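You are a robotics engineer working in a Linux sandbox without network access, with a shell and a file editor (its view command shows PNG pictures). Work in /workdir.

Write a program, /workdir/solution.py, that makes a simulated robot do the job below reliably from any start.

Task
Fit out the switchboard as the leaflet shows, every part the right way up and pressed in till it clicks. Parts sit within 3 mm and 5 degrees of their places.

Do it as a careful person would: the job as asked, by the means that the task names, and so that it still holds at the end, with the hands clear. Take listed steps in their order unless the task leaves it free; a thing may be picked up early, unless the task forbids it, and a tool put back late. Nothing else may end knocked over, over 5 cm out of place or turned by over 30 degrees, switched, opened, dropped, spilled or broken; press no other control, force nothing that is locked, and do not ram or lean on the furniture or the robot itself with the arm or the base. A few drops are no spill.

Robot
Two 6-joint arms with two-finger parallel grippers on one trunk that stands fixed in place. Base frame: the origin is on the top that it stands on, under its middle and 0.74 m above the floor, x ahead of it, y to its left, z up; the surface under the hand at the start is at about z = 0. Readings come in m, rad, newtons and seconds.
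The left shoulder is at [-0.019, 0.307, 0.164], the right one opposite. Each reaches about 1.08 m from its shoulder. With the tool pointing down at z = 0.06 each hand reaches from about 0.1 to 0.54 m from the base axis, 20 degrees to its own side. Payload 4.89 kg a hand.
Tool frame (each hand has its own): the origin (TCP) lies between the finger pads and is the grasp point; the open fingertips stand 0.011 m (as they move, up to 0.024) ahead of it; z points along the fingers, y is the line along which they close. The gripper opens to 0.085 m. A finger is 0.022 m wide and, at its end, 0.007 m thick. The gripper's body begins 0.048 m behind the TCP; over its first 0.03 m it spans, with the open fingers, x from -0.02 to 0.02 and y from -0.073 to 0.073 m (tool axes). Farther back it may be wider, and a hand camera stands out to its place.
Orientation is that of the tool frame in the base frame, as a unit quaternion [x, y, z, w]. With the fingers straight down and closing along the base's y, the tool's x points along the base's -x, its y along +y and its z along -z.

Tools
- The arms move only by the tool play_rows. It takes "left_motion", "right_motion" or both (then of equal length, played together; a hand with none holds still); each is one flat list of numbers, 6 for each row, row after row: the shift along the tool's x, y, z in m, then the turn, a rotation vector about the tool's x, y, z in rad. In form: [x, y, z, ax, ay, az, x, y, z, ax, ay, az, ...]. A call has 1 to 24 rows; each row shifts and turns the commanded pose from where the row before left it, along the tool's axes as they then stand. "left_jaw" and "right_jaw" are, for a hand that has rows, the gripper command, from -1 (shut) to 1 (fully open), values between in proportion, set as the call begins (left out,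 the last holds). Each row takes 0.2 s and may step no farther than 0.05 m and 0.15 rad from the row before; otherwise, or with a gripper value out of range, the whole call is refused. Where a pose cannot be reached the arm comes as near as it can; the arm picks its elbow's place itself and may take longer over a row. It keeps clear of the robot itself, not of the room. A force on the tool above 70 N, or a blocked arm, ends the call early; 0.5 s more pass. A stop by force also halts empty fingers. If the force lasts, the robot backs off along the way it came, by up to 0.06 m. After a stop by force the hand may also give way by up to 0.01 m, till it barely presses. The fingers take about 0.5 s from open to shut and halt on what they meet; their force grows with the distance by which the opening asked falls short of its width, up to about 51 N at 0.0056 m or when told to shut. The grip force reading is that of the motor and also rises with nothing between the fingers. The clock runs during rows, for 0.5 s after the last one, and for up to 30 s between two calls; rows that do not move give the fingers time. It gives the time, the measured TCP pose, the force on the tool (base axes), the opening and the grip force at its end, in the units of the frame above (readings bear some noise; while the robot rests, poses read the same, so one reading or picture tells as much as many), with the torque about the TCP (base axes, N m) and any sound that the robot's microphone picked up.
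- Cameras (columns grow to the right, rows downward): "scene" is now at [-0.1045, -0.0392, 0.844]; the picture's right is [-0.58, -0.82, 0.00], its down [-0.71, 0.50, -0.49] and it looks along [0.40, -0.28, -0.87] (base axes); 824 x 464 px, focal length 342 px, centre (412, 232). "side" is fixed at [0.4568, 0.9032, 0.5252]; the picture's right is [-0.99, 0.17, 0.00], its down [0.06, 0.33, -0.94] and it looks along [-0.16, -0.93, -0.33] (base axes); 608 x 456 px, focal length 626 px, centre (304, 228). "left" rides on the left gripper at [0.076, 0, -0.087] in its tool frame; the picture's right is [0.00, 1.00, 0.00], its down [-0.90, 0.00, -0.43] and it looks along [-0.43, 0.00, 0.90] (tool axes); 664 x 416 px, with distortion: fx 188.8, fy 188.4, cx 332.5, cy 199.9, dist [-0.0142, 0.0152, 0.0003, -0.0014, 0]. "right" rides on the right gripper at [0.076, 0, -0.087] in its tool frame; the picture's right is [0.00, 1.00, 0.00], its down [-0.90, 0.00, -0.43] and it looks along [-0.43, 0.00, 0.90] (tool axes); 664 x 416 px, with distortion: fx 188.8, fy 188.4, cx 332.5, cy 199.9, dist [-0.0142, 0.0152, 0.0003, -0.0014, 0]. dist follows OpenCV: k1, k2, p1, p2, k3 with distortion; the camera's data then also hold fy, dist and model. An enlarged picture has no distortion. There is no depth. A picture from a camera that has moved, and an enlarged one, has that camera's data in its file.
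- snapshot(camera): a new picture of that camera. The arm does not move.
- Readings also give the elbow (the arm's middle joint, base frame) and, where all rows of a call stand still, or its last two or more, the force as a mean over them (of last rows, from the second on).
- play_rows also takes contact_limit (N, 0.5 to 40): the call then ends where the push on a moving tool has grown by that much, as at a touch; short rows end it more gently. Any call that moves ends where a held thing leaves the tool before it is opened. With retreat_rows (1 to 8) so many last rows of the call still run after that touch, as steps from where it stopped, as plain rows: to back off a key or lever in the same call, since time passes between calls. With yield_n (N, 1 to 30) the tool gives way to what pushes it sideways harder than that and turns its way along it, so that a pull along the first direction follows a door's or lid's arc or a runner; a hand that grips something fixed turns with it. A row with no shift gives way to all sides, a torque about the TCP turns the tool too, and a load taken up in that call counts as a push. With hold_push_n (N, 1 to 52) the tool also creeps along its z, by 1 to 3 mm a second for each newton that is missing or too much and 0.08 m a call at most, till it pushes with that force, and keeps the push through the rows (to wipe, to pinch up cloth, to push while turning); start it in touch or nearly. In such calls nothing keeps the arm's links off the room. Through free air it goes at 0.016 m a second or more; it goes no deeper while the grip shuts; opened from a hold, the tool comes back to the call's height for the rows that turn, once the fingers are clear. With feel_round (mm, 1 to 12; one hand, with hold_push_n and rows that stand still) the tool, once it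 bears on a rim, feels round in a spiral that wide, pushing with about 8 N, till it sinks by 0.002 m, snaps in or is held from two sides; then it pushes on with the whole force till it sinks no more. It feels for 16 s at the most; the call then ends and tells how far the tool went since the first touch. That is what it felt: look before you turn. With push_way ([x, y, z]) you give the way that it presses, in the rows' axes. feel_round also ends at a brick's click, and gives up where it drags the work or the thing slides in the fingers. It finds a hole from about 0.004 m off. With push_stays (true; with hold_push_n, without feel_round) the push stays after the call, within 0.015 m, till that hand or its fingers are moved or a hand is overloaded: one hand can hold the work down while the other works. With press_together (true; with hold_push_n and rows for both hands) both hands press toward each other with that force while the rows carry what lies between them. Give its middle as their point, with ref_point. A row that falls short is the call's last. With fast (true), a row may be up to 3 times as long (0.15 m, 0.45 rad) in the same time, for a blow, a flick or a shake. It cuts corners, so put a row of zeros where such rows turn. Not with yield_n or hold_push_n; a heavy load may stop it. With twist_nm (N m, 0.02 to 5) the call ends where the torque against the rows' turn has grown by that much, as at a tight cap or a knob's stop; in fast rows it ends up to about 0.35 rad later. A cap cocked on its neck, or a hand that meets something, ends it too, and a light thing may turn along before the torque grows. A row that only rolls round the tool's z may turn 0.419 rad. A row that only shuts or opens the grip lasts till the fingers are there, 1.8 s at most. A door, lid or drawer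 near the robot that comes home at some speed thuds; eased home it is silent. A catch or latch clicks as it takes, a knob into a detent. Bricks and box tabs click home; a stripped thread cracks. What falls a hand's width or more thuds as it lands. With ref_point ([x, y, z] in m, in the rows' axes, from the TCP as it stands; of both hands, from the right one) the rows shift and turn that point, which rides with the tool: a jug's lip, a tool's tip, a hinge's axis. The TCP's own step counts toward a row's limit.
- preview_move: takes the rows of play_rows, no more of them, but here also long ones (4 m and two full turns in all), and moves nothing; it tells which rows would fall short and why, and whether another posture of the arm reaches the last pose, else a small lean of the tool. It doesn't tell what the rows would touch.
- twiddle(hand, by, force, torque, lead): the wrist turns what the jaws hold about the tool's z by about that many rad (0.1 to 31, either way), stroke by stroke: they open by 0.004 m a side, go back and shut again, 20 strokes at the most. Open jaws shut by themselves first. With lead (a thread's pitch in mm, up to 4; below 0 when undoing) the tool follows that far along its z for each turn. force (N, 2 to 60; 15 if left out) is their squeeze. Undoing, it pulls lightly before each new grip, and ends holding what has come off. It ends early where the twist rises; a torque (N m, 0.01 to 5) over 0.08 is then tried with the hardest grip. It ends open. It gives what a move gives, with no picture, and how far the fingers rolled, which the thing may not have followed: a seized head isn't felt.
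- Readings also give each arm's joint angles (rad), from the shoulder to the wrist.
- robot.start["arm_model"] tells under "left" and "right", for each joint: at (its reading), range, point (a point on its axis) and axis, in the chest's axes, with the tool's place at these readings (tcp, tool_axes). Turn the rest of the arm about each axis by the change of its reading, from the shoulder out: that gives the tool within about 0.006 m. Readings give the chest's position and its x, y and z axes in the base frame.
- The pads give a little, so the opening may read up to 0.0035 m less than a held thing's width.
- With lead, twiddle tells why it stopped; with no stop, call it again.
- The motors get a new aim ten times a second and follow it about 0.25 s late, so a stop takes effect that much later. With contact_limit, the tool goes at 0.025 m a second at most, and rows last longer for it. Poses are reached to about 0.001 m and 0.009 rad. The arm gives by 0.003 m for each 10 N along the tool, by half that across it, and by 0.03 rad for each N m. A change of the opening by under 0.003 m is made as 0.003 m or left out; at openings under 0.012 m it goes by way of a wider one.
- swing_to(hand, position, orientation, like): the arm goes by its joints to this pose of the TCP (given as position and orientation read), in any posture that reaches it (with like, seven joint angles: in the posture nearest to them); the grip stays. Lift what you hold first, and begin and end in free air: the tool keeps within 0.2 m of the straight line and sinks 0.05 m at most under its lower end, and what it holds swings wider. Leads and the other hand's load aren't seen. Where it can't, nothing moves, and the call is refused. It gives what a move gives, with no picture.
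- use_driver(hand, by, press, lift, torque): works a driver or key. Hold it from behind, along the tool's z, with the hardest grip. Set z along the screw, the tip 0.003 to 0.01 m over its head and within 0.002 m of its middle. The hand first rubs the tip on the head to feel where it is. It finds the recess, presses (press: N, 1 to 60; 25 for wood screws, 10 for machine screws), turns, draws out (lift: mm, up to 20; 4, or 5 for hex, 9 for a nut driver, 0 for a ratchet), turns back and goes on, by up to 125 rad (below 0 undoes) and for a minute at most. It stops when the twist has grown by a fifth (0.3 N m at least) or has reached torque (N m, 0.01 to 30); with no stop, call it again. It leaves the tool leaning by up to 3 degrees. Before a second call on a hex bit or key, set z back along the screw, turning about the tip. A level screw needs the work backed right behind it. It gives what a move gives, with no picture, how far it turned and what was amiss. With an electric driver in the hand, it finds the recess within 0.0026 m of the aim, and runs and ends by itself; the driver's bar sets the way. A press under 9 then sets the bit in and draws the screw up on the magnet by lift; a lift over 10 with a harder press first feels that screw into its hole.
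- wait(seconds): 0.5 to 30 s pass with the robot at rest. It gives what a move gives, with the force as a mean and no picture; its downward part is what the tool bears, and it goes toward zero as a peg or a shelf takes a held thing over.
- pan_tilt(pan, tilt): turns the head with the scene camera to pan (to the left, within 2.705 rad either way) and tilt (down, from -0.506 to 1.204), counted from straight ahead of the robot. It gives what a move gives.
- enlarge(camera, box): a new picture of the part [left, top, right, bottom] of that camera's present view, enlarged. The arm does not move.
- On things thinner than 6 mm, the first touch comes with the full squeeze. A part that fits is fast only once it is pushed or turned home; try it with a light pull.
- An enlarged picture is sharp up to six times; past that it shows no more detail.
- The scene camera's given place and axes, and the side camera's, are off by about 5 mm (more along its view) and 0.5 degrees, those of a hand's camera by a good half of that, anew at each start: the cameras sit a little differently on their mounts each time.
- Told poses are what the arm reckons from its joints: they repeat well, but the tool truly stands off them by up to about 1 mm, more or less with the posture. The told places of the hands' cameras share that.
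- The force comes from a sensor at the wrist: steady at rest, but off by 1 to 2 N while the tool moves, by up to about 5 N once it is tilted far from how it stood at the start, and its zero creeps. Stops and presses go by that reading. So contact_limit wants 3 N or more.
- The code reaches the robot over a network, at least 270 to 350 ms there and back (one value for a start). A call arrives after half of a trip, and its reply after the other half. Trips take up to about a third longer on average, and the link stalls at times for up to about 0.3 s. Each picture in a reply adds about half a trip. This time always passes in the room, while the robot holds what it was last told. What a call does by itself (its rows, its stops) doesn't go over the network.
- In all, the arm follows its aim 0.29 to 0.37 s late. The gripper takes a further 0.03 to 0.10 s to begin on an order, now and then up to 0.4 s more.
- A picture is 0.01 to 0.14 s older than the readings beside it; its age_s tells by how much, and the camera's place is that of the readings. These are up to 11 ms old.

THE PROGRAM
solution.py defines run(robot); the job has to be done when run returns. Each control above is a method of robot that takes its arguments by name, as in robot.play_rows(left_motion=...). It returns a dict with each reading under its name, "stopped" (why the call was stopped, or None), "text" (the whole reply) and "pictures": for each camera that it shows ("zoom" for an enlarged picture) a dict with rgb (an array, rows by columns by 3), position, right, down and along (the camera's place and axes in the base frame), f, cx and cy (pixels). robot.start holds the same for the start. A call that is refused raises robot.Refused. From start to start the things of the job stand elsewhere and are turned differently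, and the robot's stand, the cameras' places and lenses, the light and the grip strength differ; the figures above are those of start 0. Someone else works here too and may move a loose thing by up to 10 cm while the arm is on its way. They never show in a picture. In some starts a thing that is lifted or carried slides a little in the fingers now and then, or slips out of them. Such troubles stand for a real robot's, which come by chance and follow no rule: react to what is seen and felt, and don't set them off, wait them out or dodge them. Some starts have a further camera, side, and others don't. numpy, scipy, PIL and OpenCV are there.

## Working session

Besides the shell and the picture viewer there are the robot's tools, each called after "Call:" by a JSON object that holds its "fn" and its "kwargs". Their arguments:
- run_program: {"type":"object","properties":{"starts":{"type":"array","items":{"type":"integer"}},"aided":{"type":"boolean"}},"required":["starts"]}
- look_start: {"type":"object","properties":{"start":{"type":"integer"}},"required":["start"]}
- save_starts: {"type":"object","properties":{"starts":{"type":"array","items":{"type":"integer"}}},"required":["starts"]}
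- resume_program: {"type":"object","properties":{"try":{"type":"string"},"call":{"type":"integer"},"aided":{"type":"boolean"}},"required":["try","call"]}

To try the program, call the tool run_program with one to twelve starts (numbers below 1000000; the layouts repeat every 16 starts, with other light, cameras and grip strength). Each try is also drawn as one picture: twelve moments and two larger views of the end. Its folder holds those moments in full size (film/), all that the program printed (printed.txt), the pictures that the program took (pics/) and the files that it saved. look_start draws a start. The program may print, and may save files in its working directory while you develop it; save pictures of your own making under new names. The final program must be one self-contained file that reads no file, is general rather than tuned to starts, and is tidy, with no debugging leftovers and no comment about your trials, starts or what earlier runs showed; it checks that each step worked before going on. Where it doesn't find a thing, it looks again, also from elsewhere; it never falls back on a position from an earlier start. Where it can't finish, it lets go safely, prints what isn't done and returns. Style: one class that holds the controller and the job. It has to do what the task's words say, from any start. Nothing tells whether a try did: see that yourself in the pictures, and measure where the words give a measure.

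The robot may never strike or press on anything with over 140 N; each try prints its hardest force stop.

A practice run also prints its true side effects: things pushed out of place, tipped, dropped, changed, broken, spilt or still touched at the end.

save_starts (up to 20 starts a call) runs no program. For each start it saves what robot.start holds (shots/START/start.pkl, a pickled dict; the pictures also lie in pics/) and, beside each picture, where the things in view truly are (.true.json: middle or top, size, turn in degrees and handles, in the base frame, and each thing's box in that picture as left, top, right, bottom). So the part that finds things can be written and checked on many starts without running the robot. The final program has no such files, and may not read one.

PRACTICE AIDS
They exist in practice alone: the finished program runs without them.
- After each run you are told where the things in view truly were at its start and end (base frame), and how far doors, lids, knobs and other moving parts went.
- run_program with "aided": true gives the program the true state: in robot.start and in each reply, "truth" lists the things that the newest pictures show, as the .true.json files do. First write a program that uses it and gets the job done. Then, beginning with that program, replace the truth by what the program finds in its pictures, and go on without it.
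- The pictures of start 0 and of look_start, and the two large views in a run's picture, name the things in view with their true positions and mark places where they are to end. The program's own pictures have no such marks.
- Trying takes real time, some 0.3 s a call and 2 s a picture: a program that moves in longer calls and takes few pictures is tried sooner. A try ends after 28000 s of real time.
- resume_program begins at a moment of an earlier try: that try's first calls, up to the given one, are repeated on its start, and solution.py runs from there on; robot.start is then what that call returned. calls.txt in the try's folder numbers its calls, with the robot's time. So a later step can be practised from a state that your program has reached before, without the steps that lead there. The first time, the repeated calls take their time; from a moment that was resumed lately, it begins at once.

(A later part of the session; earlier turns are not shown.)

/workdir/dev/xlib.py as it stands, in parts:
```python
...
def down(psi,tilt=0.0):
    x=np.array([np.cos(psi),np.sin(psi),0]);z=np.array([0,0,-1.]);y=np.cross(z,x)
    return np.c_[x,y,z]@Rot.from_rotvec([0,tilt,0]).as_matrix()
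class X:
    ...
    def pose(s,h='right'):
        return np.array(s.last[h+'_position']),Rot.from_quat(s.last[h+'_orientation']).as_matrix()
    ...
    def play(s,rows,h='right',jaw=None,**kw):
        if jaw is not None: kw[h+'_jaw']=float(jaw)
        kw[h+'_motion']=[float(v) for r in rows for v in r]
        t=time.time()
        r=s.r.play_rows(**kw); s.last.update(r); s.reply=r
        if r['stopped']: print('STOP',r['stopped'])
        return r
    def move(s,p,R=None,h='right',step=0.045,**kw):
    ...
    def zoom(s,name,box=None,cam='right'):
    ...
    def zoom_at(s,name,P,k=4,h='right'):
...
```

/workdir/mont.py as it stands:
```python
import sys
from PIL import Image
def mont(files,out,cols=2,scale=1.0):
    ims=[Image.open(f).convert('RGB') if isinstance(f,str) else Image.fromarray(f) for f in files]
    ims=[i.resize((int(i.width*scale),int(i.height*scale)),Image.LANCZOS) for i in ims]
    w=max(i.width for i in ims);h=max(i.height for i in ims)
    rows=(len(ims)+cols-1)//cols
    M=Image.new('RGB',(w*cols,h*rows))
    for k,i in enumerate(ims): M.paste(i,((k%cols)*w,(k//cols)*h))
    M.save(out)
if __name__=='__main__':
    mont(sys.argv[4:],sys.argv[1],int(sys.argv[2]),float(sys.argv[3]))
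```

```bash
cd /workdir; ls runs/004_start2/pics | head -20 | tr '\n' ' '; cat > dev/an1.py <<'E'
import numpy as np,cv2,json,glob,sys
from scipy.optimize import least_squares
from scipy.spatial.transform import Rotation as Rot
sys.path.insert(0,'dev');from xlib import down
np.set_printoptions(precision=2,suppress=True,linewidth=170)
fs=sorted(glob.glob('runs/004_start2/pics/*_right.png'))[2:]
cmd=[(0.3,-.42,.15,0)]*3+[(0.3+.0002*k,-.42,.15,0) for k in range(1,5)]+[(.3008,-.42+.0002*k,.15,0) for k in range(1,5)]+[(.3008,-.4192,.15,.002*k) for k in range(1,5)]+[(.3008,-.4192,.15-.005*k,.008) for k in range(1,5)]+[None,(.3,-.42,.15,0),None,(.3,-.42,.15,0),None,(.3,-.42,.15,0)]
fr=[(f,c) for f,c in zip(fs,cmd) if c]
G=[cv2.imread(f,0) for f,c in fr];J=[json.load(open(f[:-3]+'json')) for f,c in fr]
m=np.zeros_like(G[0]);m[10:215,150:650]=255
p0=cv2.goodFeaturesToTrack(G[0],150,0.03,6,mask=m)
T=[];ok=np.ones(len(p0),bool)
for g in G:
    p,st,e=cv2.calcOpticalFlowPyrLK(G[0],g,p0,None,winSize=(11,11),maxLevel=3);ok&=(st[:,0]>0)&(e[:,0]<14);T.append(p[:,0])
K=np.array([[188.8,0,332.5],[0,188.4,199.9],[0,0,1]])
U=np.array([cv2.undistortPoints(t[ok][:,None],K,np.array(J[0]['dist']))[:,0] for t in T]);print(U.shape)
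Ct=Rot.from_matrix(np.c_[[0,1,0],[-0.9026,0,-0.4305],[-0.4305,0,0.9026]]).as_matrix()
Rc=[down(np.pi/2+c[3])@Ct for f,c in fr];Pc=[np.array(c[:3])+down(np.pi/2+c[3])@[.076,0,-.087] for f,c in fr]
n=len(fr);rays=np.c_[U[0],np.ones(U.shape[1])]@Rc[0].T
def res(v):
    d=v[6*n:];X=Pc[0]+rays*d[:,None];out=[]
    for i in range(1,n):
        R=Rot.from_rotvec(v[6*i+3:6*i+6]).as_matrix()@Rc[i];q=(X-Pc[i]-v[6*i:6*i+3])@R
        out.append(((q[:,:2]/q[:,2:]-U[i])*189/0.1).ravel())
    return np.concatenate(out+[v[:6*n]/np.tile([1e-3]*3+[1e-2]*3,n),v[:6]*1e6,(d-0.2)/0.1])
s=least_squares(res,np.r_[np.zeros(6*n),np.full(U.shape[1],.2)],loss='soft_l1',x_scale='jac',max_nfev=30)
for i in range(n):
    told=np.array(J[i]['position'])-Pc[i];Rt=np.c_[J[i]['right'],J[i]['down'],J[i]['along']]
    print(fr[i][1],'seen-cmd',s.x[6*i:6*i+3]*1e3,np.degrees(s.x[6*i+3:6*i+6]),'told-cmd',told*1e3,np.degrees(Rot.from_matrix(Rt@Rc[i].T).as_rotvec()))
E
python3 dev/an1.py
```

```text
000_left.json 000_left.png 000_right.json 000_right.png 000_scene.json 000_scene.png 000_side.json 000_side.png 003_right.json 003_right.png 006_right.json 006_right.png 008_right.json 008_right.png 011_right.json 011_right.png 013_right.json 013_right.png 015_right.json 015_right.png (22, 63, 2)
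(0.3, -0.42, 0.15, 0) seen-cmd [0. 0. 0.] [0. 0. 0.] told-cmd [-1.  -0.9  0.7] [0.11 0.12 0.04]
(0.3, -0.42, 0.15, 0) seen-cmd [-0.1  -0.03  0.27] [-0.03  0.01  0.02] told-cmd [-1.  -1.1  0.8] [0.11 0.12 0.07]
(0.3, -0.42, 0.15, 0) seen-cmd [-0.1  -0.03  0.31] [-0.03  0.01  0.02] told-cmd [-1.  -1.1  0.8] [0.11 0.12 0.07]
(0.30019999999999997, -0.42, 0.15, 0) seen-cmd [-0.14 -0.05  0.06] [-0.01  0.    0.02] told-cmd [-1.2 -1.1  0.8] [0.11 0.12 0.07]
(0.3004, -0.42, 0.15, 0) seen-cmd [0.16 0.36 0.09] [ 0.07 -0.01  0.05] told-cmd [-0.8 -0.1  0.9] [0.13 0.13 0.08]
(0.3006, -0.42, 0.15, 0) seen-cmd [0.08 0.41 0.  ] [ 0.07 -0.01  0.04] told-cmd [-1.  -0.1  0.9] [0.13 0.13 0.08]
(0.3008, -0.42, 0.15, 0) seen-cmd [0.48 0.04 0.05] [-0.   -0.03  0.02] told-cmd [-0.4 -0.8  0.6] [0.12 0.13 0.08]
(0.3008, -0.4198, 0.15, 0) seen-cmd [ 0.59 -0.06 -0.07] [-0.02 -0.03  0.01] told-cmd [-0.4 -1.   0.6] [0.12 0.13 0.07]
(0.3008, -0.4196, 0.15, 0) seen-cmd [-0.03  0.15 -0.11] [ 0.05 -0.    0.03] told-cmd [-1.3 -0.8  0.8] [0.11 0.12 0.07]
(0.3008, -0.4194, 0.15, 0) seen-cmd [-0.02  0.06 -0.08] [ 0.02 -0.    0.02] told-cmd [-1.2 -1.   0.8] [0.11 0.12 0.07]
(0.3008, -0.41919999999999996, 0.15, 0) seen-cmd [-0.1  -0.02  0.03] [-0.01  0.01  0.02] told-cmd [-1.3 -1.2  0.8] [0.11 0.12 0.07]
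(0.3008, -0.4192, 0.15, 0.002) seen-cmd [-0.01 -0.08  0.05] [-0.    0.   -0.09] told-cmd [-1.15 -1.2   0.8 ] [ 0.12  0.12 -0.04]
(0.3008, -0.4192, 0.15, 0.004) seen-cmd [ 0.18 -0.15 -0.02] [ 0.01 -0.01 -0.19] told-cmd [-0.9 -1.2  0.8] [ 0.11  0.12 -0.16]
(0.3008, -0.4192, 0.15, 0.006) seen-cmd [ 0.3  -0.22 -0.05] [ 0.03 -0.01 -0.3 ] told-cmd [-0.84 -1.2   0.8 ] [ 0.12  0.12 -0.27]
(0.3008, -0.4192, 0.15, 0.008) seen-cmd [ 0.4  -0.3  -0.05] [ 0.04 -0.01 -0.4 ] told-cmd [-0.69 -1.2   0.8 ] [ 0.12  0.12 -0.39]
(0.3008, -0.4192, 0.145, 0.008) seen-cmd [0.1  0.38 0.27] [ 0.07 -0.    0.1 ] told-cmd [-0.99 -0.5   1.5 ] [0.14 0.18 0.14]
(0.3008, -0.4192, 0.13999999999999999, 0.008) seen-cmd [ 0.28  0.36 -0.46] [0.09 0.02 0.09] told-cmd [-0.79 -0.4   1.  ] [0.15 0.16 0.12]
(0.3008, -0.4192, 0.135, 0.008) seen-cmd [ 0.02  0.39 -0.31] [0.1  0.05 0.1 ] told-cmd [-0.69 -0.2   1.1 ] [0.14 0.18 0.13]
(0.3008, -0.4192, 0.13, 0.008) seen-cmd [ 0.1   0.42 -0.51] [0.1  0.06 0.1 ] told-cmd [-0.79 -0.4   1.2 ] [0.14 0.15 0.11]
(0.3, -0.42, 0.15, 0) seen-cmd [ 0.03 -0.07  0.02] [-0.06  0.    0.01] told-cmd [-0.8 -0.7  0.8] [0.01 0.17 0.05]
(0.3, -0.42, 0.15, 0) seen-cmd [-0.15 -0.04  0.44] [-0.04 -0.01  0.  ] told-cmd [-1.1 -0.7  1.3] [0.03 0.16 0.05]
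(0.3, -0.42, 0.15, 0) seen-cmd [-0.   -0.12  0.19] [-0.07 -0.    0.01] told-cmd [-1.  -0.5  0.7] [0.01 0.15 0.05]
```

```bash
cd /workdir
cat >> dev/xlib.py <<'E'
BASE=np.array([0.06,-0.42])
def polar(p,R):
    z=R[:,2];ax=np.cross([0,0,-1.],z);n=np.linalg.norm(ax)
    lean=ax/n*np.arctan2(n,-z[2]) if n>1e-9 else np.zeros(3)
    x=Rot.from_rotvec(-lean).apply(R[:,0]);d=p[:2]-BASE
    w=(p-0.242*z)[:2]-BASE
    j1=np.arctan2(w[1],w[0])-np.arcsin(min(1,0.134/np.linalg.norm(w)))
    psi=j1+(np.arctan2(x[1],x[0])-j1)%(2*np.pi)
    return np.array([np.arctan2(d[1],d[0]),np.linalg.norm(d),p[2],psi,lean[0],lean[1]])
def unpolar(c):
    return np.array([BASE[0]+c[1]*np.cos(c[0]),BASE[1]+c[1]*np.sin(c[0]),c[2]]),Rot.from_rotvec([c[4],c[5],0]).as_matrix()@down(c[3])
def travel(x,p,R,**kw):
    p0,R0=x.pose();a=polar(p0,R0);b=polar(np.array(p,float),R)
    n=1
    while True:
        W=[unpolar(a+(b-a)*k/n) for k in range(n+1)]
        rows=[list(Ra.T@(pb-pa))+list(Rot.from_matrix(Ra.T@Rb).as_rotvec()) for (pa,Ra),(pb,Rb) in zip(W,W[1:])]
        A=np.array(rows)
        if np.linalg.norm(A[:,:3],axis=1).max()<0.048 and np.linalg.norm(A[:,3:],axis=1).max()<0.145:break
        n+=1
    for i in range(0,n,24): x.play(rows[i:i+24],**kw)
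    p1,R1=x.pose()
    if np.linalg.norm(p1-p)>0.003: print('short',p,p1,x.reply['text'][:200])
E
cat dev/xlib.py - > solution.py <<'E'
def run(robot):
    x=X(robot)
    x.move([0.45,0.3,0.35],h='left')
    T={}
    for t in robot.start['truth']: T.setdefault(t['name'],[]).append(np.array(t['centre']))
    def visit(name,P,k,psis=(np.pi/2,np.pi,1.5*np.pi),z=0.105,offs=(0.05,)):
        for i,psi in enumerate(psis):
          for j,o in enumerate(offs):
            R=down(psi);p=np.array([P[0],P[1],z])-o*R[:,0]
            d=p[:2]-BASE;r=np.linalg.norm(d)
            if r<0.24:p[:2]=BASE+d/r*0.24
            c=polar(p,R);j6=c[0]-np.arcsin(0.134/c[1])+np.pi-c[3]
            if abs(j6)>2.95 or p[0]>0.43:continue
            travel(x,p,R);x.zoom_at(f'{name}_{i}{j}',P,k)
    top=lambda P:np.array([P[0],P[1],0.025])
    travel(x,[0.3,-0.85,0.15],down(np.pi))
    visit('knobo',[0.375,-0.84,0.008],6,offs=(0.05,-0.09))
    visit('sockg',top(T['socket module'][1]),5,offs=(0.05,-0.09))
    visit('sockw',top(T['socket module'][0]),5)
    visit('power',top(T['power switch module'][1]),5,offs=(0.05,-0.09))
    visit('cover',[0.37,-0.667,0.01],1.6,z=0.17,offs=(0.06,))
    visit('coverc',[0.31,-0.56,0.01],3,z=0.11,offs=(0.06,-0.1))
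    visit('pilot',top(T['pilot lamp module'][0]),5)
    visit('box',[0.285,-0.41,0.04],1.5,z=0.18,offs=(0.06,))
    visit('lamp',[0.395,-0.47,0.04],4,z=0.135,offs=(0.06,-0.08))
    visit('charger',[0.395,-0.36,0.04],4,z=0.135,offs=(0.06,-0.08))
    visit('boxc',[0.34,-0.29,0.03],3,z=0.13,offs=(0.06,-0.08))
    visit('usb',top(T['charging port module'][0]),5)
    visit('rocker',top(T['rocker switch module'][4]),5,offs=(0.05,-0.09))
    visit('bell',top(T['bell push module'][0]),5)
    visit('frame',[0.359,-0.117,0.01],1.6,z=0.16,offs=(0.06,))
    visit('framec',[0.29,-0.02,0.01],3,z=0.11,offs=(0.06,-0.1))
    visit('fan',top(T['fan regulator module'][0]),5,offs=(0.05,-0.09))
    visit('dimmer',top(T['dimmer module'][0]),5)
    visit('knobb',[0.34,0.05,0.008],6,offs=(0.05,-0.09))
    travel(x,[0.25,0.0,0.13],down(np.pi));x.zoom('post')
E
```

```text
(no output)
```

Call:
{"fn": "run_program", "kwargs": {"starts": [2], "aided": true}}

```text
start 2: the program ran to its end; ended at 327 s after 173 calls; force stops 1, the hardest at 70 N; side effects: none; picture: runs/005_start2/film.png
truly, at the start (base frame, m): grid frame middle [0.359, -0.117, 0.007], turned -82.0 degrees; pilot lamp module middle [0.089, -0.541, 0.016], turned -80.0 degrees; rocker switch module middle [0.2, -0.177, 0.017], turned -95.0 degrees; rocker switch module middle [0.15, -0.672, 0.017], turned -97.0 degrees; rocker switch module middle [0.225, -0.137, 0.017], turned -87.0 degrees; bell push module middle [0.142, -0.089, 0.017], turned -127.0 degrees; fan regulator module middle [0.165, 0.07, 0.02], turned -115.0 degrees; dimmer module middle [0.296, 0.058, 0.02], turned -104.0 degrees; power switch module middle [0.162, -0.745, 0.017], turned -63.0 degrees; socket module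 middle [0.172, -0.898, 0.015], turned -66.0 degrees; rocker switch module middle [0.212, -0.608, 0.017], turned -53.0 degrees; rocker switch module middle [0.208, -0.055, 0.017], turned -58.0 degrees; charging port module middle [0.137, -0.23, 0.015], turned -66.0 degrees; power switch module middle [0.214, -0.686, 0.017], turned -85.0 degrees; socket module middle [0.295, -0.876, 0.015], turned -105.0 degrees; cover plate middle [0.37, -0.667, 0.006], turned -82.0 degrees
truly, at the end (base frame, m): grid frame middle [0.359, -0.117, 0.007], turned -82.0 degrees; pilot lamp module middle [0.089, -0.541, 0.016], turned -80.0 degrees; rocker switch module middle [0.2, -0.177, 0.017], turned -95.0 degrees; rocker switch module middle [0.15, -0.672, 0.017], turned -97.0 degrees; rocker switch module middle [0.225, -0.137, 0.017], turned -87.0 degrees; bell push module middle [0.142, -0.089, 0.017], turned -127.0 degrees; fan regulator module middle [0.165, 0.07, 0.02], turned -115.0 degrees; dimmer module middle [0.296, 0.058, 0.02], turned -104.0 degrees; power switch module middle [0.162, -0.745, 0.017], turned -63.0 degrees; socket module middle [0.172, -0.898, 0.015], turned -66.0 degrees; rocker switch module middle [0.212, -0.608, 0.017], turned -53.0 degrees; rocker switch module middle [0.208, -0.055, 0.017], turned -58.0 degrees; charging port module middle [0.137, -0.23, 0.015], turned -66.0 degrees; power switch module middle [0.214, -0.686, 0.017], turned -85.0 degrees; socket module middle [0.295, -0.876, 0.015], turned -105.0 degrees; cover plate middle [0.37, -0.667, 0.006], turned -82.0 degrees
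move [0.45 0.3  0.35] err mm [-0.4  0.4 -0.1] deg [-0.3438 -0.1146 -0.1146] q [-0.04, -0.255, 0.0, 1.784, 1.531, 1.566, -0.04] F [0.2, -0.5, -0.2] t 2.4
STOP stopped in row 4 (right hand): the force on the tool passed its limit at 70 N (the readings are from after the stop); the commanded pose is now the measured one
short [ 0.375 -0.93   0.105] [ 0.3751 -0.9252  0.1042] time: 22.3
left_position: [0.4503, 0.2992, 0.3499]
left_orientation: [0.001, 1.0, 0.0, 0.0]
left_ft_force: [0.0, -0.1, -0.1]
left_torque: [0.02, -0.02, 0.01]
left_opening: 0.0851
left_grasp_force: 0.1
```

```bash
cd /workdir; cat runs/005_start2/printed.txt | cut -c1-260; ls runs/005_start2/*.pkl | xargs -n1 basename | tr '\n' ' '
```

```text
move [0.45 0.3  0.35] err mm [-0.4  0.4 -0.1] deg [-0.3438 -0.1146 -0.1146] q [-0.04, -0.255, 0.0, 1.784, 1.531, 1.566, -0.04] F [0.2, -0.5, -0.2] t 2.4
STOP stopped in row 4 (right hand): the force on the tool passed its limit at 70 N (the readings are from after the stop); the commanded pose is now the measured one
short [ 0.375 -0.93   0.105] [ 0.3751 -0.9252  0.1042] time: 22.3
left_position: [0.4503, 0.2992, 0.3499]
left_orientation: [0.001, 1.0, 0.0, 0.0]
left_ft_force: [0.0, -0.1, -0.1]
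left_torque: [0.02, -0.02, 0.01]
left_opening: 0.0851
left_grasp_force: 0.1
bell_00.pkl bell_10.pkl bell_20.pkl box_00.pkl box_10.pkl box_20.pkl boxc_00.pkl boxc_01.pkl boxc_10.pkl boxc_11.pkl boxc_20.pkl boxc_21.pkl charger_00.pkl charger_01.pkl charger_11.pkl charger_20.pkl charger_21.pkl cover_00.pkl cover_10.pkl cover_20.pkl coverc_00.pkl coverc_01.pkl coverc_10.pkl coverc_11.pkl coverc_20.pkl coverc_21.pkl dimmer_00.pkl dimmer_10.pkl dimmer_20.pkl fan_00.pkl fan_01.pkl fan_10.pkl fan_11.pkl fan_20.pkl fan_21.pkl frame_00.pkl frame_10.pkl frame_20.pkl framec_00.pkl framec_01.pkl framec_10.pkl framec_11.pkl framec_20.pkl framec_21.pkl knobb_00.pkl knobb_01.pkl knobb_10.pkl knobb_11.pkl knobb_20.pkl knobb_21.pkl knobo_00.pkl knobo_01.pkl knobo_10.pkl knobo_11.pkl knobo_20.pkl knobo_21.pkl lamp_00.pkl lamp_01.pkl lamp_11.pkl lamp_20.pkl lamp_21.pkl pilot_00.pkl pilot_10.pkl pilot_20.pkl post.pkl power_00.pkl power_01.pkl power_10.pkl power_11.pkl rocker_00.pkl rocker_01.pkl rocker_10.pkl rocker_11.pkl rocker_20.pkl rocker_21.pkl sockg_00.pkl sockg_01.pkl sockg_10.pkl sockg_11.pkl sockg_20.pkl sockw_00.pkl sockw_10.pkl usb_00.pkl usb_10.pkl usb_20.pkl 
```

```bash
cd /workdir; R=runs/005_start2; python3 mont.py tmp/a.png 4 0.7 $R/{knobo_21,knobo_01,sockg_00,sockg_01,sockw_00,power_00,power_01,pilot_00,usb_00,bell_00,fan_01,knobb_01,cover_00,coverc_00,coverc_01,coverc_11,framec_01,framec_11,boxc_00,boxc_11,lamp_00,lamp_11,charger_00,charger_11}.png; python3 mont.py tmp/b.png 2 1 $R/post.png $R/film/01*.png
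```

```text
(no output)
```

View /workdir/tmp/a.png

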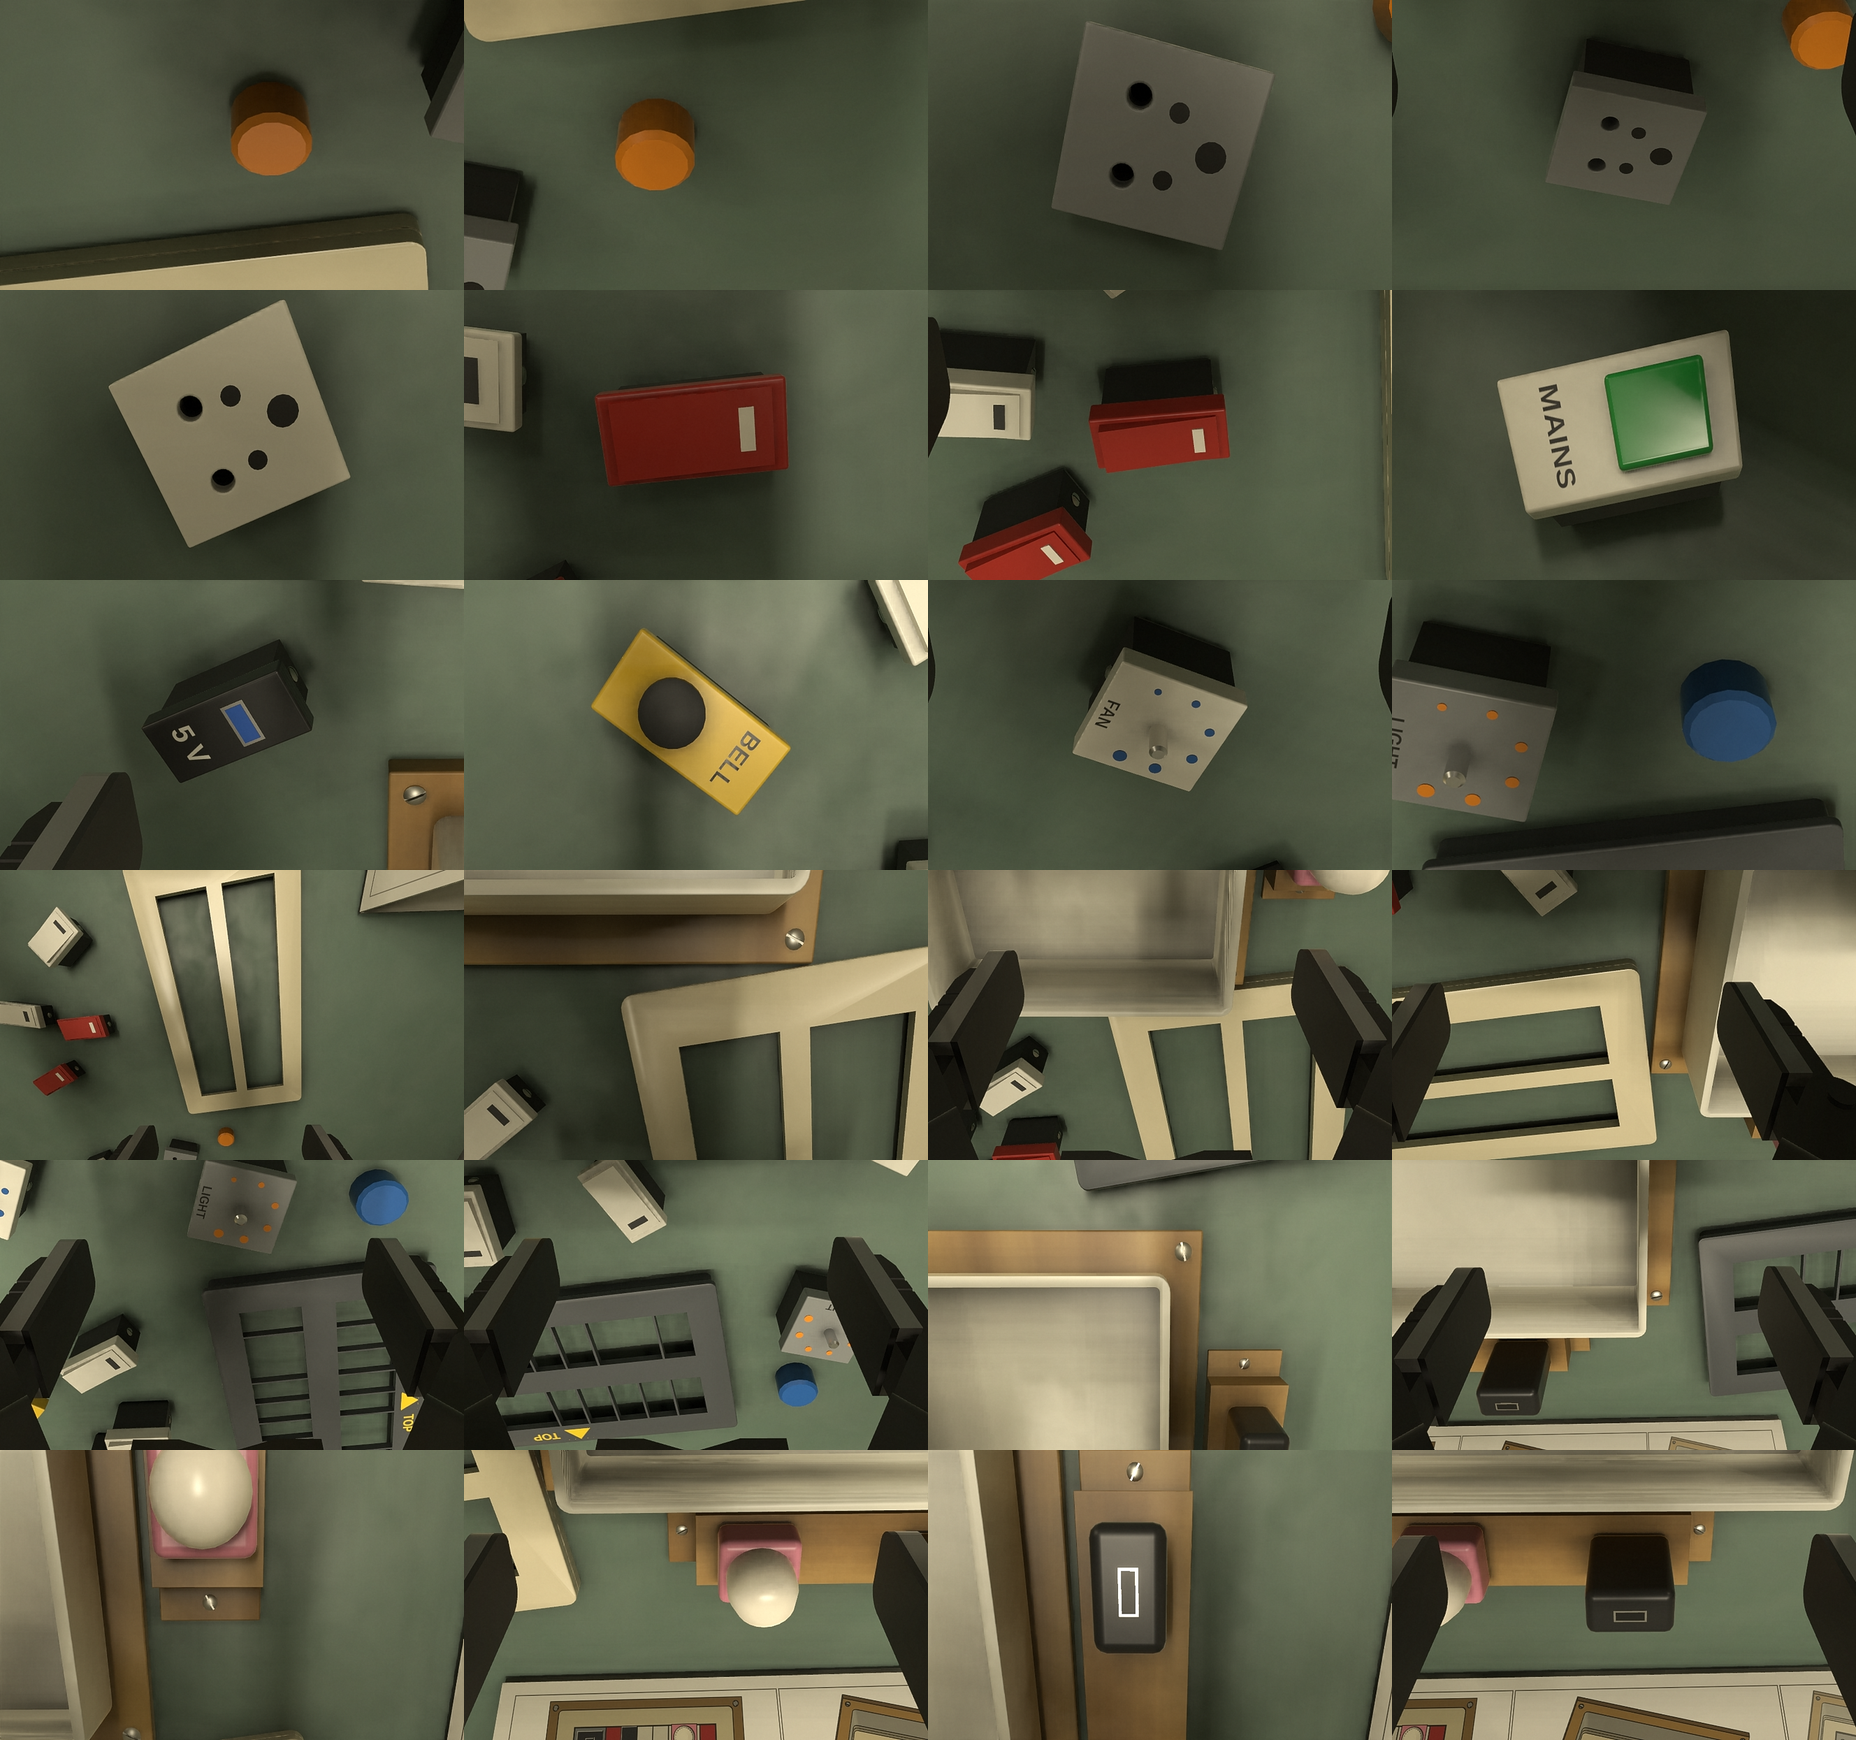

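View /workdir/tmp/b.png

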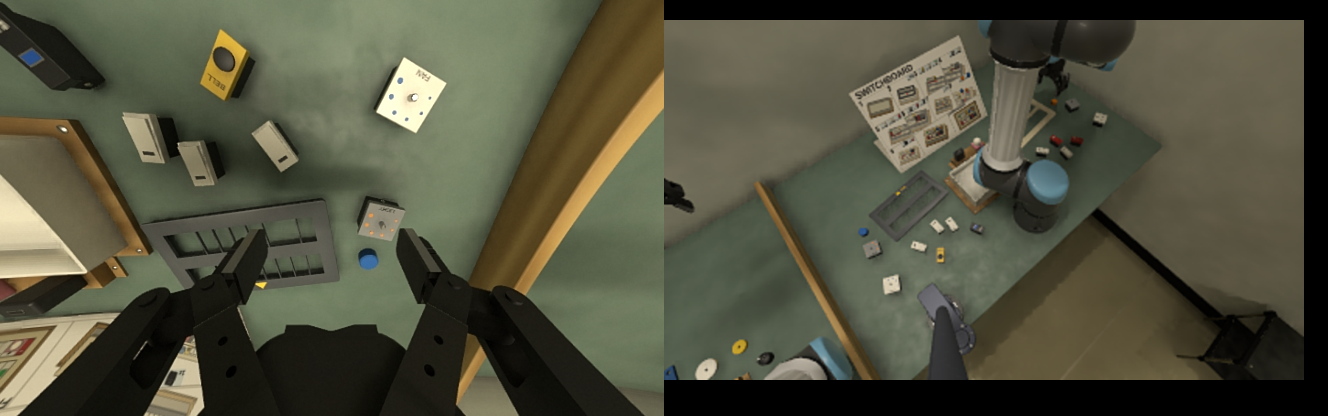

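```bash
cd /workdir
cat > dev/core.py <<'E'
from types import SimpleNamespace as Record

import cv2
import numpy as np
from scipy.optimize import least_squares
from scipy.spatial.transform import Rotation

MM = 0.001
EX, EY, EZ = np.eye(3)


# ---------------------------------------------------------------- geometry

def unit(v):
    return v / np.maximum(np.linalg.norm(v, axis=-1, keepdims=True), 1e-12)


def wrap(angle, period=2 * np.pi):
    return (angle + period / 2) % period - period / 2


def rigid(shift=(0, 0, 0), turn=(0, 0, 0)):
    """The 4 x 4 pose with this shift and this rotation vector."""
    pose = np.eye(4)
    pose[:3, :3] = cv2.Rodrigues(np.array(turn, float))[0]
    pose[:3, 3] = shift
    return pose


def flat(x, y, z, yaw=0.0):
    return rigid((x, y, z), (0, 0, yaw))


def inverse(pose):
    back = np.eye(4)
    back[:3, :3] = pose[:3, :3].T
    back[:3, 3] = -pose[:3, :3].T @ pose[:3, 3]
    return back


def twist(pose):
    """Shift and rotation vector of a pose, as six numbers."""
    return np.r_[pose[:3, 3], Rotation.from_matrix(pose[:3, :3]).as_rotvec()]


def apply(pose, points):
    return np.asarray(points, float) @ pose[:3, :3].T + pose[:3, 3]


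def yaw_of(pose):
    return np.arctan2(pose[1, 0], pose[0, 0])


def project(view, points):
    local = apply(inverse(view.pose), points)
    return view.f * local[..., :2] / np.maximum(local[..., 2:], 1e-3) + view.centre


def back_project(view, pixels, height):
    """Where the rays of these pixels meet the level plane at this height."""
    slopes = (np.asarray(pixels, float) - view.centre) / view.f
    rays = np.concatenate([slopes, np.ones_like(slopes[..., :1])], -1) @ view.pose[:3, :3].T
    eye = view.pose[:3, 3]
    return eye + rays * (height - eye[2]) / np.minimum(rays[..., 2:], -1e-3)


def sample(image, pixels):
    """Bilinear samples of an image at an (n, m, 2) array of pixels."""
    return cv2.remap(image, pixels.astype(np.float32), None, cv2.INTER_LINEAR,
                     borderMode=cv2.BORDER_REPLICATE)


def hidden(points, eye, solids, grow=0.0):
    """Which points lie behind one of the solids, each a (pose, rows of low and high corner)."""
    result = np.zeros(len(points), bool)
    for pose, boxes in solids:
        back = inverse(pose)
        start = apply(back, points)[:, None]
        way = apply(back, eye) - start
        way[np.abs(way) < 1e-9] = 1e-9
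        low, high = (boxes[:, :3] - grow - start) / way, (boxes[:, 3:] + grow - start) / way
        enter, leave = np.minimum(low, high).max(-1), np.maximum(low, high).min(-1)
        result |= ((enter < leave) & (leave > 0) & (enter < 1)).any(1)
    return result


# ------------------------------------------------------------- edge models
# An edge model is an array of samples. Each row holds a point, the edge's direction, the
# normals of the two faces that meet there, the radius that rounds it and the length it
# stands for. The builders take millimetres.

def edge(start, end, face, side, radius=0.0, step=2.0):
    start, end, face, side = (np.array(v, float) for v in (start, end, face, side))
    length = np.linalg.norm(end - start)
    count = max(1, int(length / step))
    points = start + np.outer((np.arange(count) + 0.5) / count, end - start) - radius * (face + side)
    rest = np.r_[unit(end - start), face, side, radius * MM, length / count * MM]
    return np.c_[points * MM, np.tile(rest, (count, 1))]


def outline(x, y, width, length, z, face=1, inward=False, radius=0.0, corner=0.6, step=2.0):
    """The four level edges of a block's top (face 1) or bottom (-1), or of a window."""
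    rows = []
    for side, along, reach, span in ((EX, EY, width, length), (EY, EX, length, width)):
        for sign in (1, -1):
            middle, half = np.array([x, y, z]) + sign * side * reach / 2, along * (span / 2 - corner)
            rows.append(edge(middle - half, middle + half, face * EZ,
                             -sign * side if inward else sign * side, radius, step))
    return np.vstack(rows)


def uprights(x, y, width, length, low, high, radius=0.0, step=2.0):
    return np.vstack([edge((x + i * width / 2, y + j * length / 2, low),
                           (x + i * width / 2, y + j * length / 2, high), i * EX, j * EY, radius, step)
                      for i in (1, -1) for j in (1, -1)])


def circle(x, y, z, radius, face=1):
    """The top (face 1) or bottom (-1) rim of an upright cylinder, or a painted dot."""
    count = int(np.clip(4 * radius, 8, 40))
    angles = 2 * np.pi * np.arange(count) / count
    out = np.c_[np.cos(angles), np.sin(angles), np.zeros(count)]
    return np.c_[((x, y, z) + radius * out) * MM, np.cross(EZ, out), np.tile(face * EZ, (count, 1)), out,
                 np.zeros(count), np.full(count, min(2 * np.pi / count, 0.35) * radius * MM)]


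def flanks(x, y, low, high, radius):
    """The two lines along which an upright cylinder is seen against its background."""
    ends, none = ((x, y, low), (x, y, high)), np.zeros(3)
    return np.vstack([edge(*ends, none, none, radius, 1.0), edge(*ends[::-1], none, none, radius, 1.0)])


def block(x, y, width, length, low, high):
    return np.array([x - width / 2, y - length / 2, low, x + width / 2, y + length / 2, high]) * MM


def visible_edges(view, model, pose, solids=()):
    """The samples of a model that a view shows: points in the model's frame, pixels, normals."""
    eye = apply(inverse(pose), view.pose[:3, 3])
    points, along, face, side = (model.edges[:, i:i + 3] for i in (0, 3, 6, 9))
    sight = unit(eye - points)
    facing, siding = (face * sight).sum(1), (side * sight).sum(1)
    round_flank = ~face.any(1)
    across = unit(np.cross(along, sight))
    across[(across * (face + side)).sum(1) < 0] *= -1
    crease = (facing > 0) & (siding > 0)
    points = points + model.edges[:, 12:13] * np.where(crease[:, None], unit(face + side), across)
    keep = round_flank | (facing > 0.08) | (siding > 0.15)
    keep &= np.abs((along * sight).sum(1)) < 0.93
    keep &= ~(crease & (np.minimum(facing, siding) < 0.04))
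    keep[keep] = ~hidden(points[keep] + sight[keep] * MM, eye, [(np.eye(4), model.inner)], -0.3 * MM)
    world = apply(pose, points)
    pixels = project(view, world)
    size = np.array(view.image.shape[1::-1])
    keep &= ((pixels > 4) & (pixels < size - 5)).all(1)
    keep[keep] = ~hidden(world[keep], view.pose[:3, 3], list(solids) + view.solids, 0.8 * MM)
    points, world, pixels = points[keep], world[keep], pixels[keep]
    stride = project(view, world + (along[keep] * model.edges[keep, 13:]) @ pose[:3, :3].T) - pixels
    trust = np.where(crease[keep] & (model.edges[keep, 12] > 0), 0.25, 1.0)
    scale = view.f / apply(inverse(view.pose), world)[:, 2]
    return Record(points=points, pixels=pixels, stride=stride, trust=trust, scale=scale,
                  normal=unit(stride[:, ::-1] * (1, -1)))


def edge_strength(view, seen, reach):
    """Colour gradient across each seen edge sample, at each whole pixel within the reach."""
    offsets = np.arange(-reach - 1, reach + 2)
    line = seen.pixels[:, None] + offsets[:, None] * seen.normal[:, None]
    profile = np.mean([sample(view.image, line + share * seen.stride[:, None])
                       for share in (-0.4, -0.2, 0, 0.2, 0.4)], 0)
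    slope = np.linalg.norm(profile[:, 2:] - profile[:, :-2], axis=-1)
    return slope * 100 / (profile[:, 1:-1].mean(-1) + 30)


def match_edges(view, model, pose, solids, reach):
    """Pair the model's visible samples with the picture's edges within the reach (metres)."""
    seen = visible_edges(view, model, pose, solids)
    if len(seen.points) == 0:
        seen.found, seen.weight = seen.pixels, seen.trust
        return seen
    limit = np.maximum(reach * seen.scale, 1.5)
    span = int(limit.max()) + 2
    strength = edge_strength(view, seen, span)
    offsets = np.arange(-span + 1, span)
    left, middle, right = strength[:, :-2], strength[:, 1:-1], strength[:, 2:]
    peaks = (middle >= left) & (middle > right) & (np.abs(offsets) <= limit[:, None] + 0.5)
    merit = peaks * middle * np.exp(-(offsets / limit[:, None]) ** 2)
    best, rows = merit.argmax(1), np.arange(len(merit))
    left, middle, right = left[rows, best], middle[rows, best], right[rows, best]
    shift = offsets[best] + 0.5 * (left - right) / np.minimum(left - 2 * middle + right, -1e-6)
    clear = merit[rows, best] > 0
    seen.found = seen.pixels + np.where(clear, shift, 0)[:, None] * seen.normal
    seen.weight = clear * seen.trust * np.clip((middle - 2.5) / 6, 0, 1)
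    return seen


def edge_errors(view, seen, pose):
    """Distance in metres of each matched sample from its edge in the picture."""
    return ((project(view, apply(pose, seen.points)) - seen.found) * seen.normal).sum(1) / seen.scale


def edge_slopes(view, seen, pose):
    """How each sample's distance changes with a small shift and turn in the model's frame."""
    slopes = (seen.pixels - view.centre) / view.f
    push = np.c_[seen.normal, -(slopes * seen.normal).sum(1)] @ view.pose[:3, :3].T @ pose[:3, :3]
    return np.c_[push, np.cross(seen.points, push)]


def search_pose(view, model, pose, solids, moves):
    """Of many small moves in the model's frame, take the one that lays most edges on edges."""
    seen = visible_edges(view, model, pose, solids)
    if len(seen.points) < 8:
        return pose
    shifts = (moves @ edge_slopes(view, seen, pose).T * seen.scale).astype(np.float32)
    span = min(int(np.abs(shifts).max()) + 1, 150)
    strength = edge_strength(view, seen, span).astype(np.float32)
    width = 2 * int(0.15 * MM * np.median(seen.scale) + 0.5) + 1
    strength = cv2.dilate(np.tanh(np.maximum(strength - 2, 0) / 12), np.ones((1, width)))
    columns = np.clip(np.rint(shifts).astype(np.int32) + span, 0, 2 * span)
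    best = moves[(strength[np.arange(len(strength)), columns] @ seen.trust).argmax()]
    return pose @ rigid(best[:3], best[3:])


def move_grid(*ranges):
    """All combinations of moves; each range is (direction as six numbers, extent, step)."""
    steps = [np.arange(-round(extent / step), round(extent / step) + 1) * step for _, extent, step in ranges]
    amounts = np.stack(np.meshgrid(*steps), -1).reshape(-1, len(ranges))
    return amounts @ np.array([direction for direction, _, _ in ranges], float)


def refine_pose(views, model, pose, spread, solids=(), reaches=(0.9, 0.6, 0.4, 0.35), prior=None):
    """Fit a pose to the edges in the views; spread is the prior's deviation in the model's frame."""
    prior = pose if prior is None else prior
    stiffness = np.diag(1 / np.square(spread))
    support = count = 0
    for reach in reaches:
        matches = [(view, match_edges(view, model, pose, solids, reach * MM)) for view in views]
        matches = [(view, seen) for view, seen in matches if len(seen.points)]
        if not matches:
            return Record(pose=pose, support=0.0, count=0)
        weight = np.concatenate([seen.weight for _, seen in matches])
        slopes = np.vstack([edge_slopes(view, seen, pose) for view, seen in matches])
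        grain = np.concatenate([np.maximum(0.3 * reach * MM, 0.4 / seen.scale) for _, seen in matches])
        for _ in range(4):
            errors = np.concatenate([edge_errors(view, seen, pose) for view, seen in matches])
            robust = weight / (1 + (errors / grain) ** 2) / (3 * grain) ** 2
            step = np.linalg.solve(slopes.T * robust @ slopes + stiffness,
                                   -slopes.T @ (robust * errors) - stiffness @ twist(inverse(prior) @ pose))
            pose = pose @ rigid(step[:3], step[3:])
        count = sum(seen.trust.sum() for _, seen in matches)
        support = (weight * (np.abs(errors) < 2 * grain)).sum() / count
    return Record(pose=pose, support=support, count=count)


def rectify(view, pose, half_width, half_length, pitch):
    """The picture as it lies on the x-y plane of a pose: x to the right, y upward."""
    xs, ys = np.arange(-half_width, half_width, pitch), np.arange(half_length, -half_length, -pitch)
    grid = np.stack([*np.meshgrid(xs + pitch / 2, ys - pitch / 2), np.zeros((len(ys), len(xs)))], -1)
    return sample(view.image, project(view, apply(pose, grid)))
E
cat > dev/off.py <<'E'
import pickle,sys,glob,os
sys.path.insert(0,'/workdir/dev');sys.path.insert(0,'/workdir')
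from core import *
from mont import mont
np.set_printoptions(precision=2,suppress=True,linewidth=170)
M0=np.eye(4);M0[:3,:3]=np.c_[[0,1,0],[-np.cos(np.radians(25.5)),0,-np.sin(np.radians(25.5))],[-np.sin(np.radians(25.5)),0,np.cos(np.radians(25.5))]];M0[:3,3]=[0.0767,0,-0.087]
def load(f,M=M0):
    p=pickle.load(open(f,'rb'))
    C=np.eye(4);C[:3,:3]=Rotation.from_matrix(np.c_[p['right'],p['down'],p['along']]).as_matrix();C[:3,3]=p['position']
    tool=C@inverse(M0);tool[:3,3]=(tool[:3,3]+p['tool'][0])/2
    return Record(raw=p['rgb'],image=cv2.GaussianBlur(p['rgb'].astype(np.float32),(0,0),0.8),f=p['f'],centre=np.array([p['cx'],p['cy']]),tool=tool,pose=tool@M,solids=[],name=os.path.basename(f))
def draw(v,model,pose,solids=(),img=None,k=2,reach=0.5):
    if img is None:
        img=cv2.resize(np.clip((v.raw/255.)**0.7*255,0,255).astype(np.uint8),None,fx=k,fy=k,interpolation=cv2.INTER_CUBIC)
    s=match_edges(v,model,pose,solids,reach*MM)
    if len(s.points):
        e=edge_errors(v,s,pose)
        for p,st,w,ee in zip(s.pixels,s.stride,s.weight,e):
            a=((p-st*0.25+0.5)*k-0.5)*16;b=((p+st*0.25+0.5)*k-0.5)*16
            cv2.line(img,tuple(a.astype(int)),tuple(b.astype(int)),(0,255,0) if w>0.2 and abs(ee)<0.25*MM else (255,0,255),1,cv2.LINE_AA,4)
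    return img
I6=np.eye(6)
def planar(ext,step,aext,astep): return move_grid((I6[0],ext*MM,step*MM),(I6[1],ext*MM,step*MM),(I6[5],np.radians(aext),np.radians(astep)))
def mk(*e,inner=None): return Record(edges=np.vstack(e),inner=np.array(inner if inner else [block(0,0,0,0,-99,-99)]))
E
cat > dev/m1.py <<'E'
from off import *
R='runs/005_start2/'
p=pickle.load(open(R+'sockw_00.pkl','rb'));print({k:v for k,v in p.items() if k not in('rgb','tool')})
sq=mk(outline(0,0,44,45,30,radius=0.5))
items=[('sockw',sq,(0.172,-0.898,-66)),('sockg',sq,(0.295,-0.876,-105)),('fan',sq,(0.165,0.07,-115)),('dimmer',sq,(0.296,0.058,-104)),
 ('frame',mk(outline(0,0,240,140,14,corner=8,radius=.5,step=4)),(0.359,-0.117,-82)),('cover',mk(outline(0,0,252,152,12,corner=8,radius=.5,step=4)),(0.37,-0.667,-82))]
M=M0.copy();poses=[flat(x,y,0,np.radians(a)) for _,_,(x,y,a) in items]
V=[[load(f) for f in sorted(glob.glob(R+n+'_?0.pkl'))] for n,_,_ in items]
for it in range(2):
    obs=[]
    for i,(n,m,_) in enumerate(items):
        for v in V[i]:
            v.pose=v.tool@M
            T=search_pose(v,m,poses[i],(),planar(5 if it==0 else 1,0.3,1,0.25))
            r=refine_pose([v],m,T,[3e-3]*3+[.01,.01,.02],reaches=(1.5,1,0.6,0.5) if it==0 else (.6,.5))
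            print(v.name,twist(inverse(poses[i])@r.pose)*1e3,round(r.support,2))
            obs.append((i,v,match_edges(v,m,r.pose,(),0.5*MM)))
    def res(x):
        Mx=M0@rigid(x[:3],x[3:6]);out=[x[:6]/([4e-3]*3+[.008]*3)];k=6+4*len(items)
        for j,(i,v,s) in enumerate(obs):
            d=x[k+3*j:k+3*j+3];v.pose=rigid(d)@v.tool@Mx;q=x[6+4*i:10+4*i];a=items[i][2]
            out+=[edge_errors(v,s,flat(a[0]+q[0],a[1]+q[1],q[2],np.radians(a[2])+q[3]))*np.sqrt(s.weight)/3e-4,d/2.5e-4]
        out.append(x[6:k]/np.tile([1e-3,1e-3,6e-4,.01],len(items)))
        return np.concatenate(out)
    s=least_squares(res,np.zeros(6+4*len(items)+3*len(obs)),loss='soft_l1',x_scale=1e-3)
    M=M0@rigid(s.x[:3],s.x[3:6]);q=s.x[6:6+4*len(items)].reshape(-1,4)
    poses=[flat(a[0]+d[0],a[1]+d[1],d[2],np.radians(a[2])+d[3]) for (_,_,a),d in zip(items,q)]
    print('mount',s.x[:6]*1e3,'\n',q*1e3,'\n',s.x[6+4*len(items):].reshape(-1,3).std(0)*1e3)
np.save('tmp/M2.npy',M)
E
python3 dev/m1.py
```

```text
{'position': array([ 0.17, -0.87,  0.19]), 'right': array([ 1.  , -0.  ,  0.01]), 'down': array([-0.  , -0.9 ,  0.43]), 'along': array([ 0.  , -0.43, -0.9 ]), 'f': 934.9, 'cx': 331.0, 'cy': 478.6, 'age_s': 0.041}
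sockw_00.pkl [-1.45  0.47 -0.26  0.02  0.21  0.39] 1.0
sockw_10.pkl [-0.14 -0.52 -0.31  0.05  0.3   1.6 ] 1.0
sockg_00.pkl [-1.19 -1.11 -0.98  0.49 -1.47 13.44] 1.0
sockg_10.pkl [ 0.11 -1.05 -0.52  0.29 -0.04 13.59] 1.0
sockg_20.pkl [ 0.22  0.8  -0.43  0.44 -0.4  12.56] 0.97
fan_00.pkl [-0.07 -1.53 -0.7  -0.24  0.39  6.41] 1.0
fan_10.pkl [ 1.45 -0.87 -0.87  0.17 -0.05  6.12] 1.0
fan_20.pkl [ 1.04  0.66 -0.76 -0.03 -0.46  5.9 ] 1.0
dimmer_00.pkl [ 0.37 -1.7  -4.69  1.79 -0.44 -4.44] 0.98
dimmer_10.pkl [ 1.38 -1.45 -2.28  0.72 -0.45  0.54] 0.97
dimmer_20.pkl [ 1.33 -0.36 -0.67 -0.28 -0.69 -3.01] 0.98
frame_00.pkl [-2.13 -2.02 -0.69  0.78  5.37  4.94] 0.96
frame_10.pkl [ 0.63 -3.22 -0.71 -6.65  1.08  4.84] 0.9
frame_20.pkl [ 1.77 -0.64 -1.2  -0.9  -3.88  4.92] 0.98
cover_00.pkl [-2.83 -0.6  -0.29  0.29  5.92  9.15] 1.0
cover_10.pkl [-0.04 -1.59 -0.49 -4.54  0.24  9.61] 1.0
cover_20.pkl [ 1.04  0.96 -0.57 -2.03 -2.53  9.39] 1.0
mount [ 0.86  0.12 -0.62 -6.64 -2.22  5.39] 
 [[ 0.51  0.59  0.44 -4.59]
 [-0.03  0.66  0.07  7.57]
 [-0.54 -0.23  0.03  0.27]
 [-1.02 -0.28 -1.22 -7.99]
 [-1.41 -0.09 -0.13 -0.91]
 [ 0.01  0.86  0.24  3.52]] 
 [0.13 0.18 0.58]
sockw_00.pkl [ 0.07  0.06  0.1  -0.25 -0.1  -0.74] 1.0
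sockw_10.pkl [-0.1  -0.03  0.07  0.36 -0.1   0.09] 1.0
sockg_00.pkl [ 0.18  0.07 -0.24  0.61 -1.61 -0.32] 0.98
sockg_10.pkl [-0.24 -0.09  0.19  0.68  0.09 -0.07] 1.0
sockg_20.pkl [ 0.11  0.02  0.28  0.04 -0.11 -0.18] 0.97
fan_00.pkl [ 0.05 -0.05  0.07  0.   -0.04 -0.19] 1.0
fan_10.pkl [-0.07  0.09 -0.11  0.57  0.23 -0.15] 1.0
fan_20.pkl [ 0.04 -0.03  0.01 -0.22  0.01 -0.66] 1.0
dimmer_00.pkl [ 0.39  0.02 -1.87  1.21 -1.29 -6.27] 0.92
dimmer_10.pkl [-0.12  0.27 -0.37  1.06 -0.27  2.39] 0.98
dimmer_20.pkl [ 0.03 -0.4   1.24 -0.32 -0.71 -1.82] 0.9
frame_00.pkl [-0.32  0.02  0.12  0.55  0.51 -0.  ] 0.96
frame_10.pkl [ 0.11 -0.21  0.13 -2.42  0.66 -0.04] 0.9
frame_20.pkl [ 0.16  0.14 -0.38 -0.59  0.93 -0.01] 0.98
cover_00.pkl [-0.24 -0.1   0.15 -0.01  0.61 -0.2 ] 1.0
cover_10.pkl [ 0.2  -0.05  0.01  0.26 -0.27  0.26] 1.0
cover_20.pkl [ 0.12  0.2  -0.11 -1.7   2.67  0.05] 1.0
mount [ 0.86  0.08 -0.64 -6.85 -2.19  5.37] 
 [[ 0.51  0.59  0.44 -4.58]
 [-0.03  0.66  0.07  7.64]
 [-0.55 -0.23  0.03  0.28]
 [-1.02 -0.27 -1.22 -8.1 ]
 [-1.41 -0.08 -0.13 -0.87]
 [ 0.02  0.86  0.24  3.54]] 
 [0.13 0.16 0.5 ]
```

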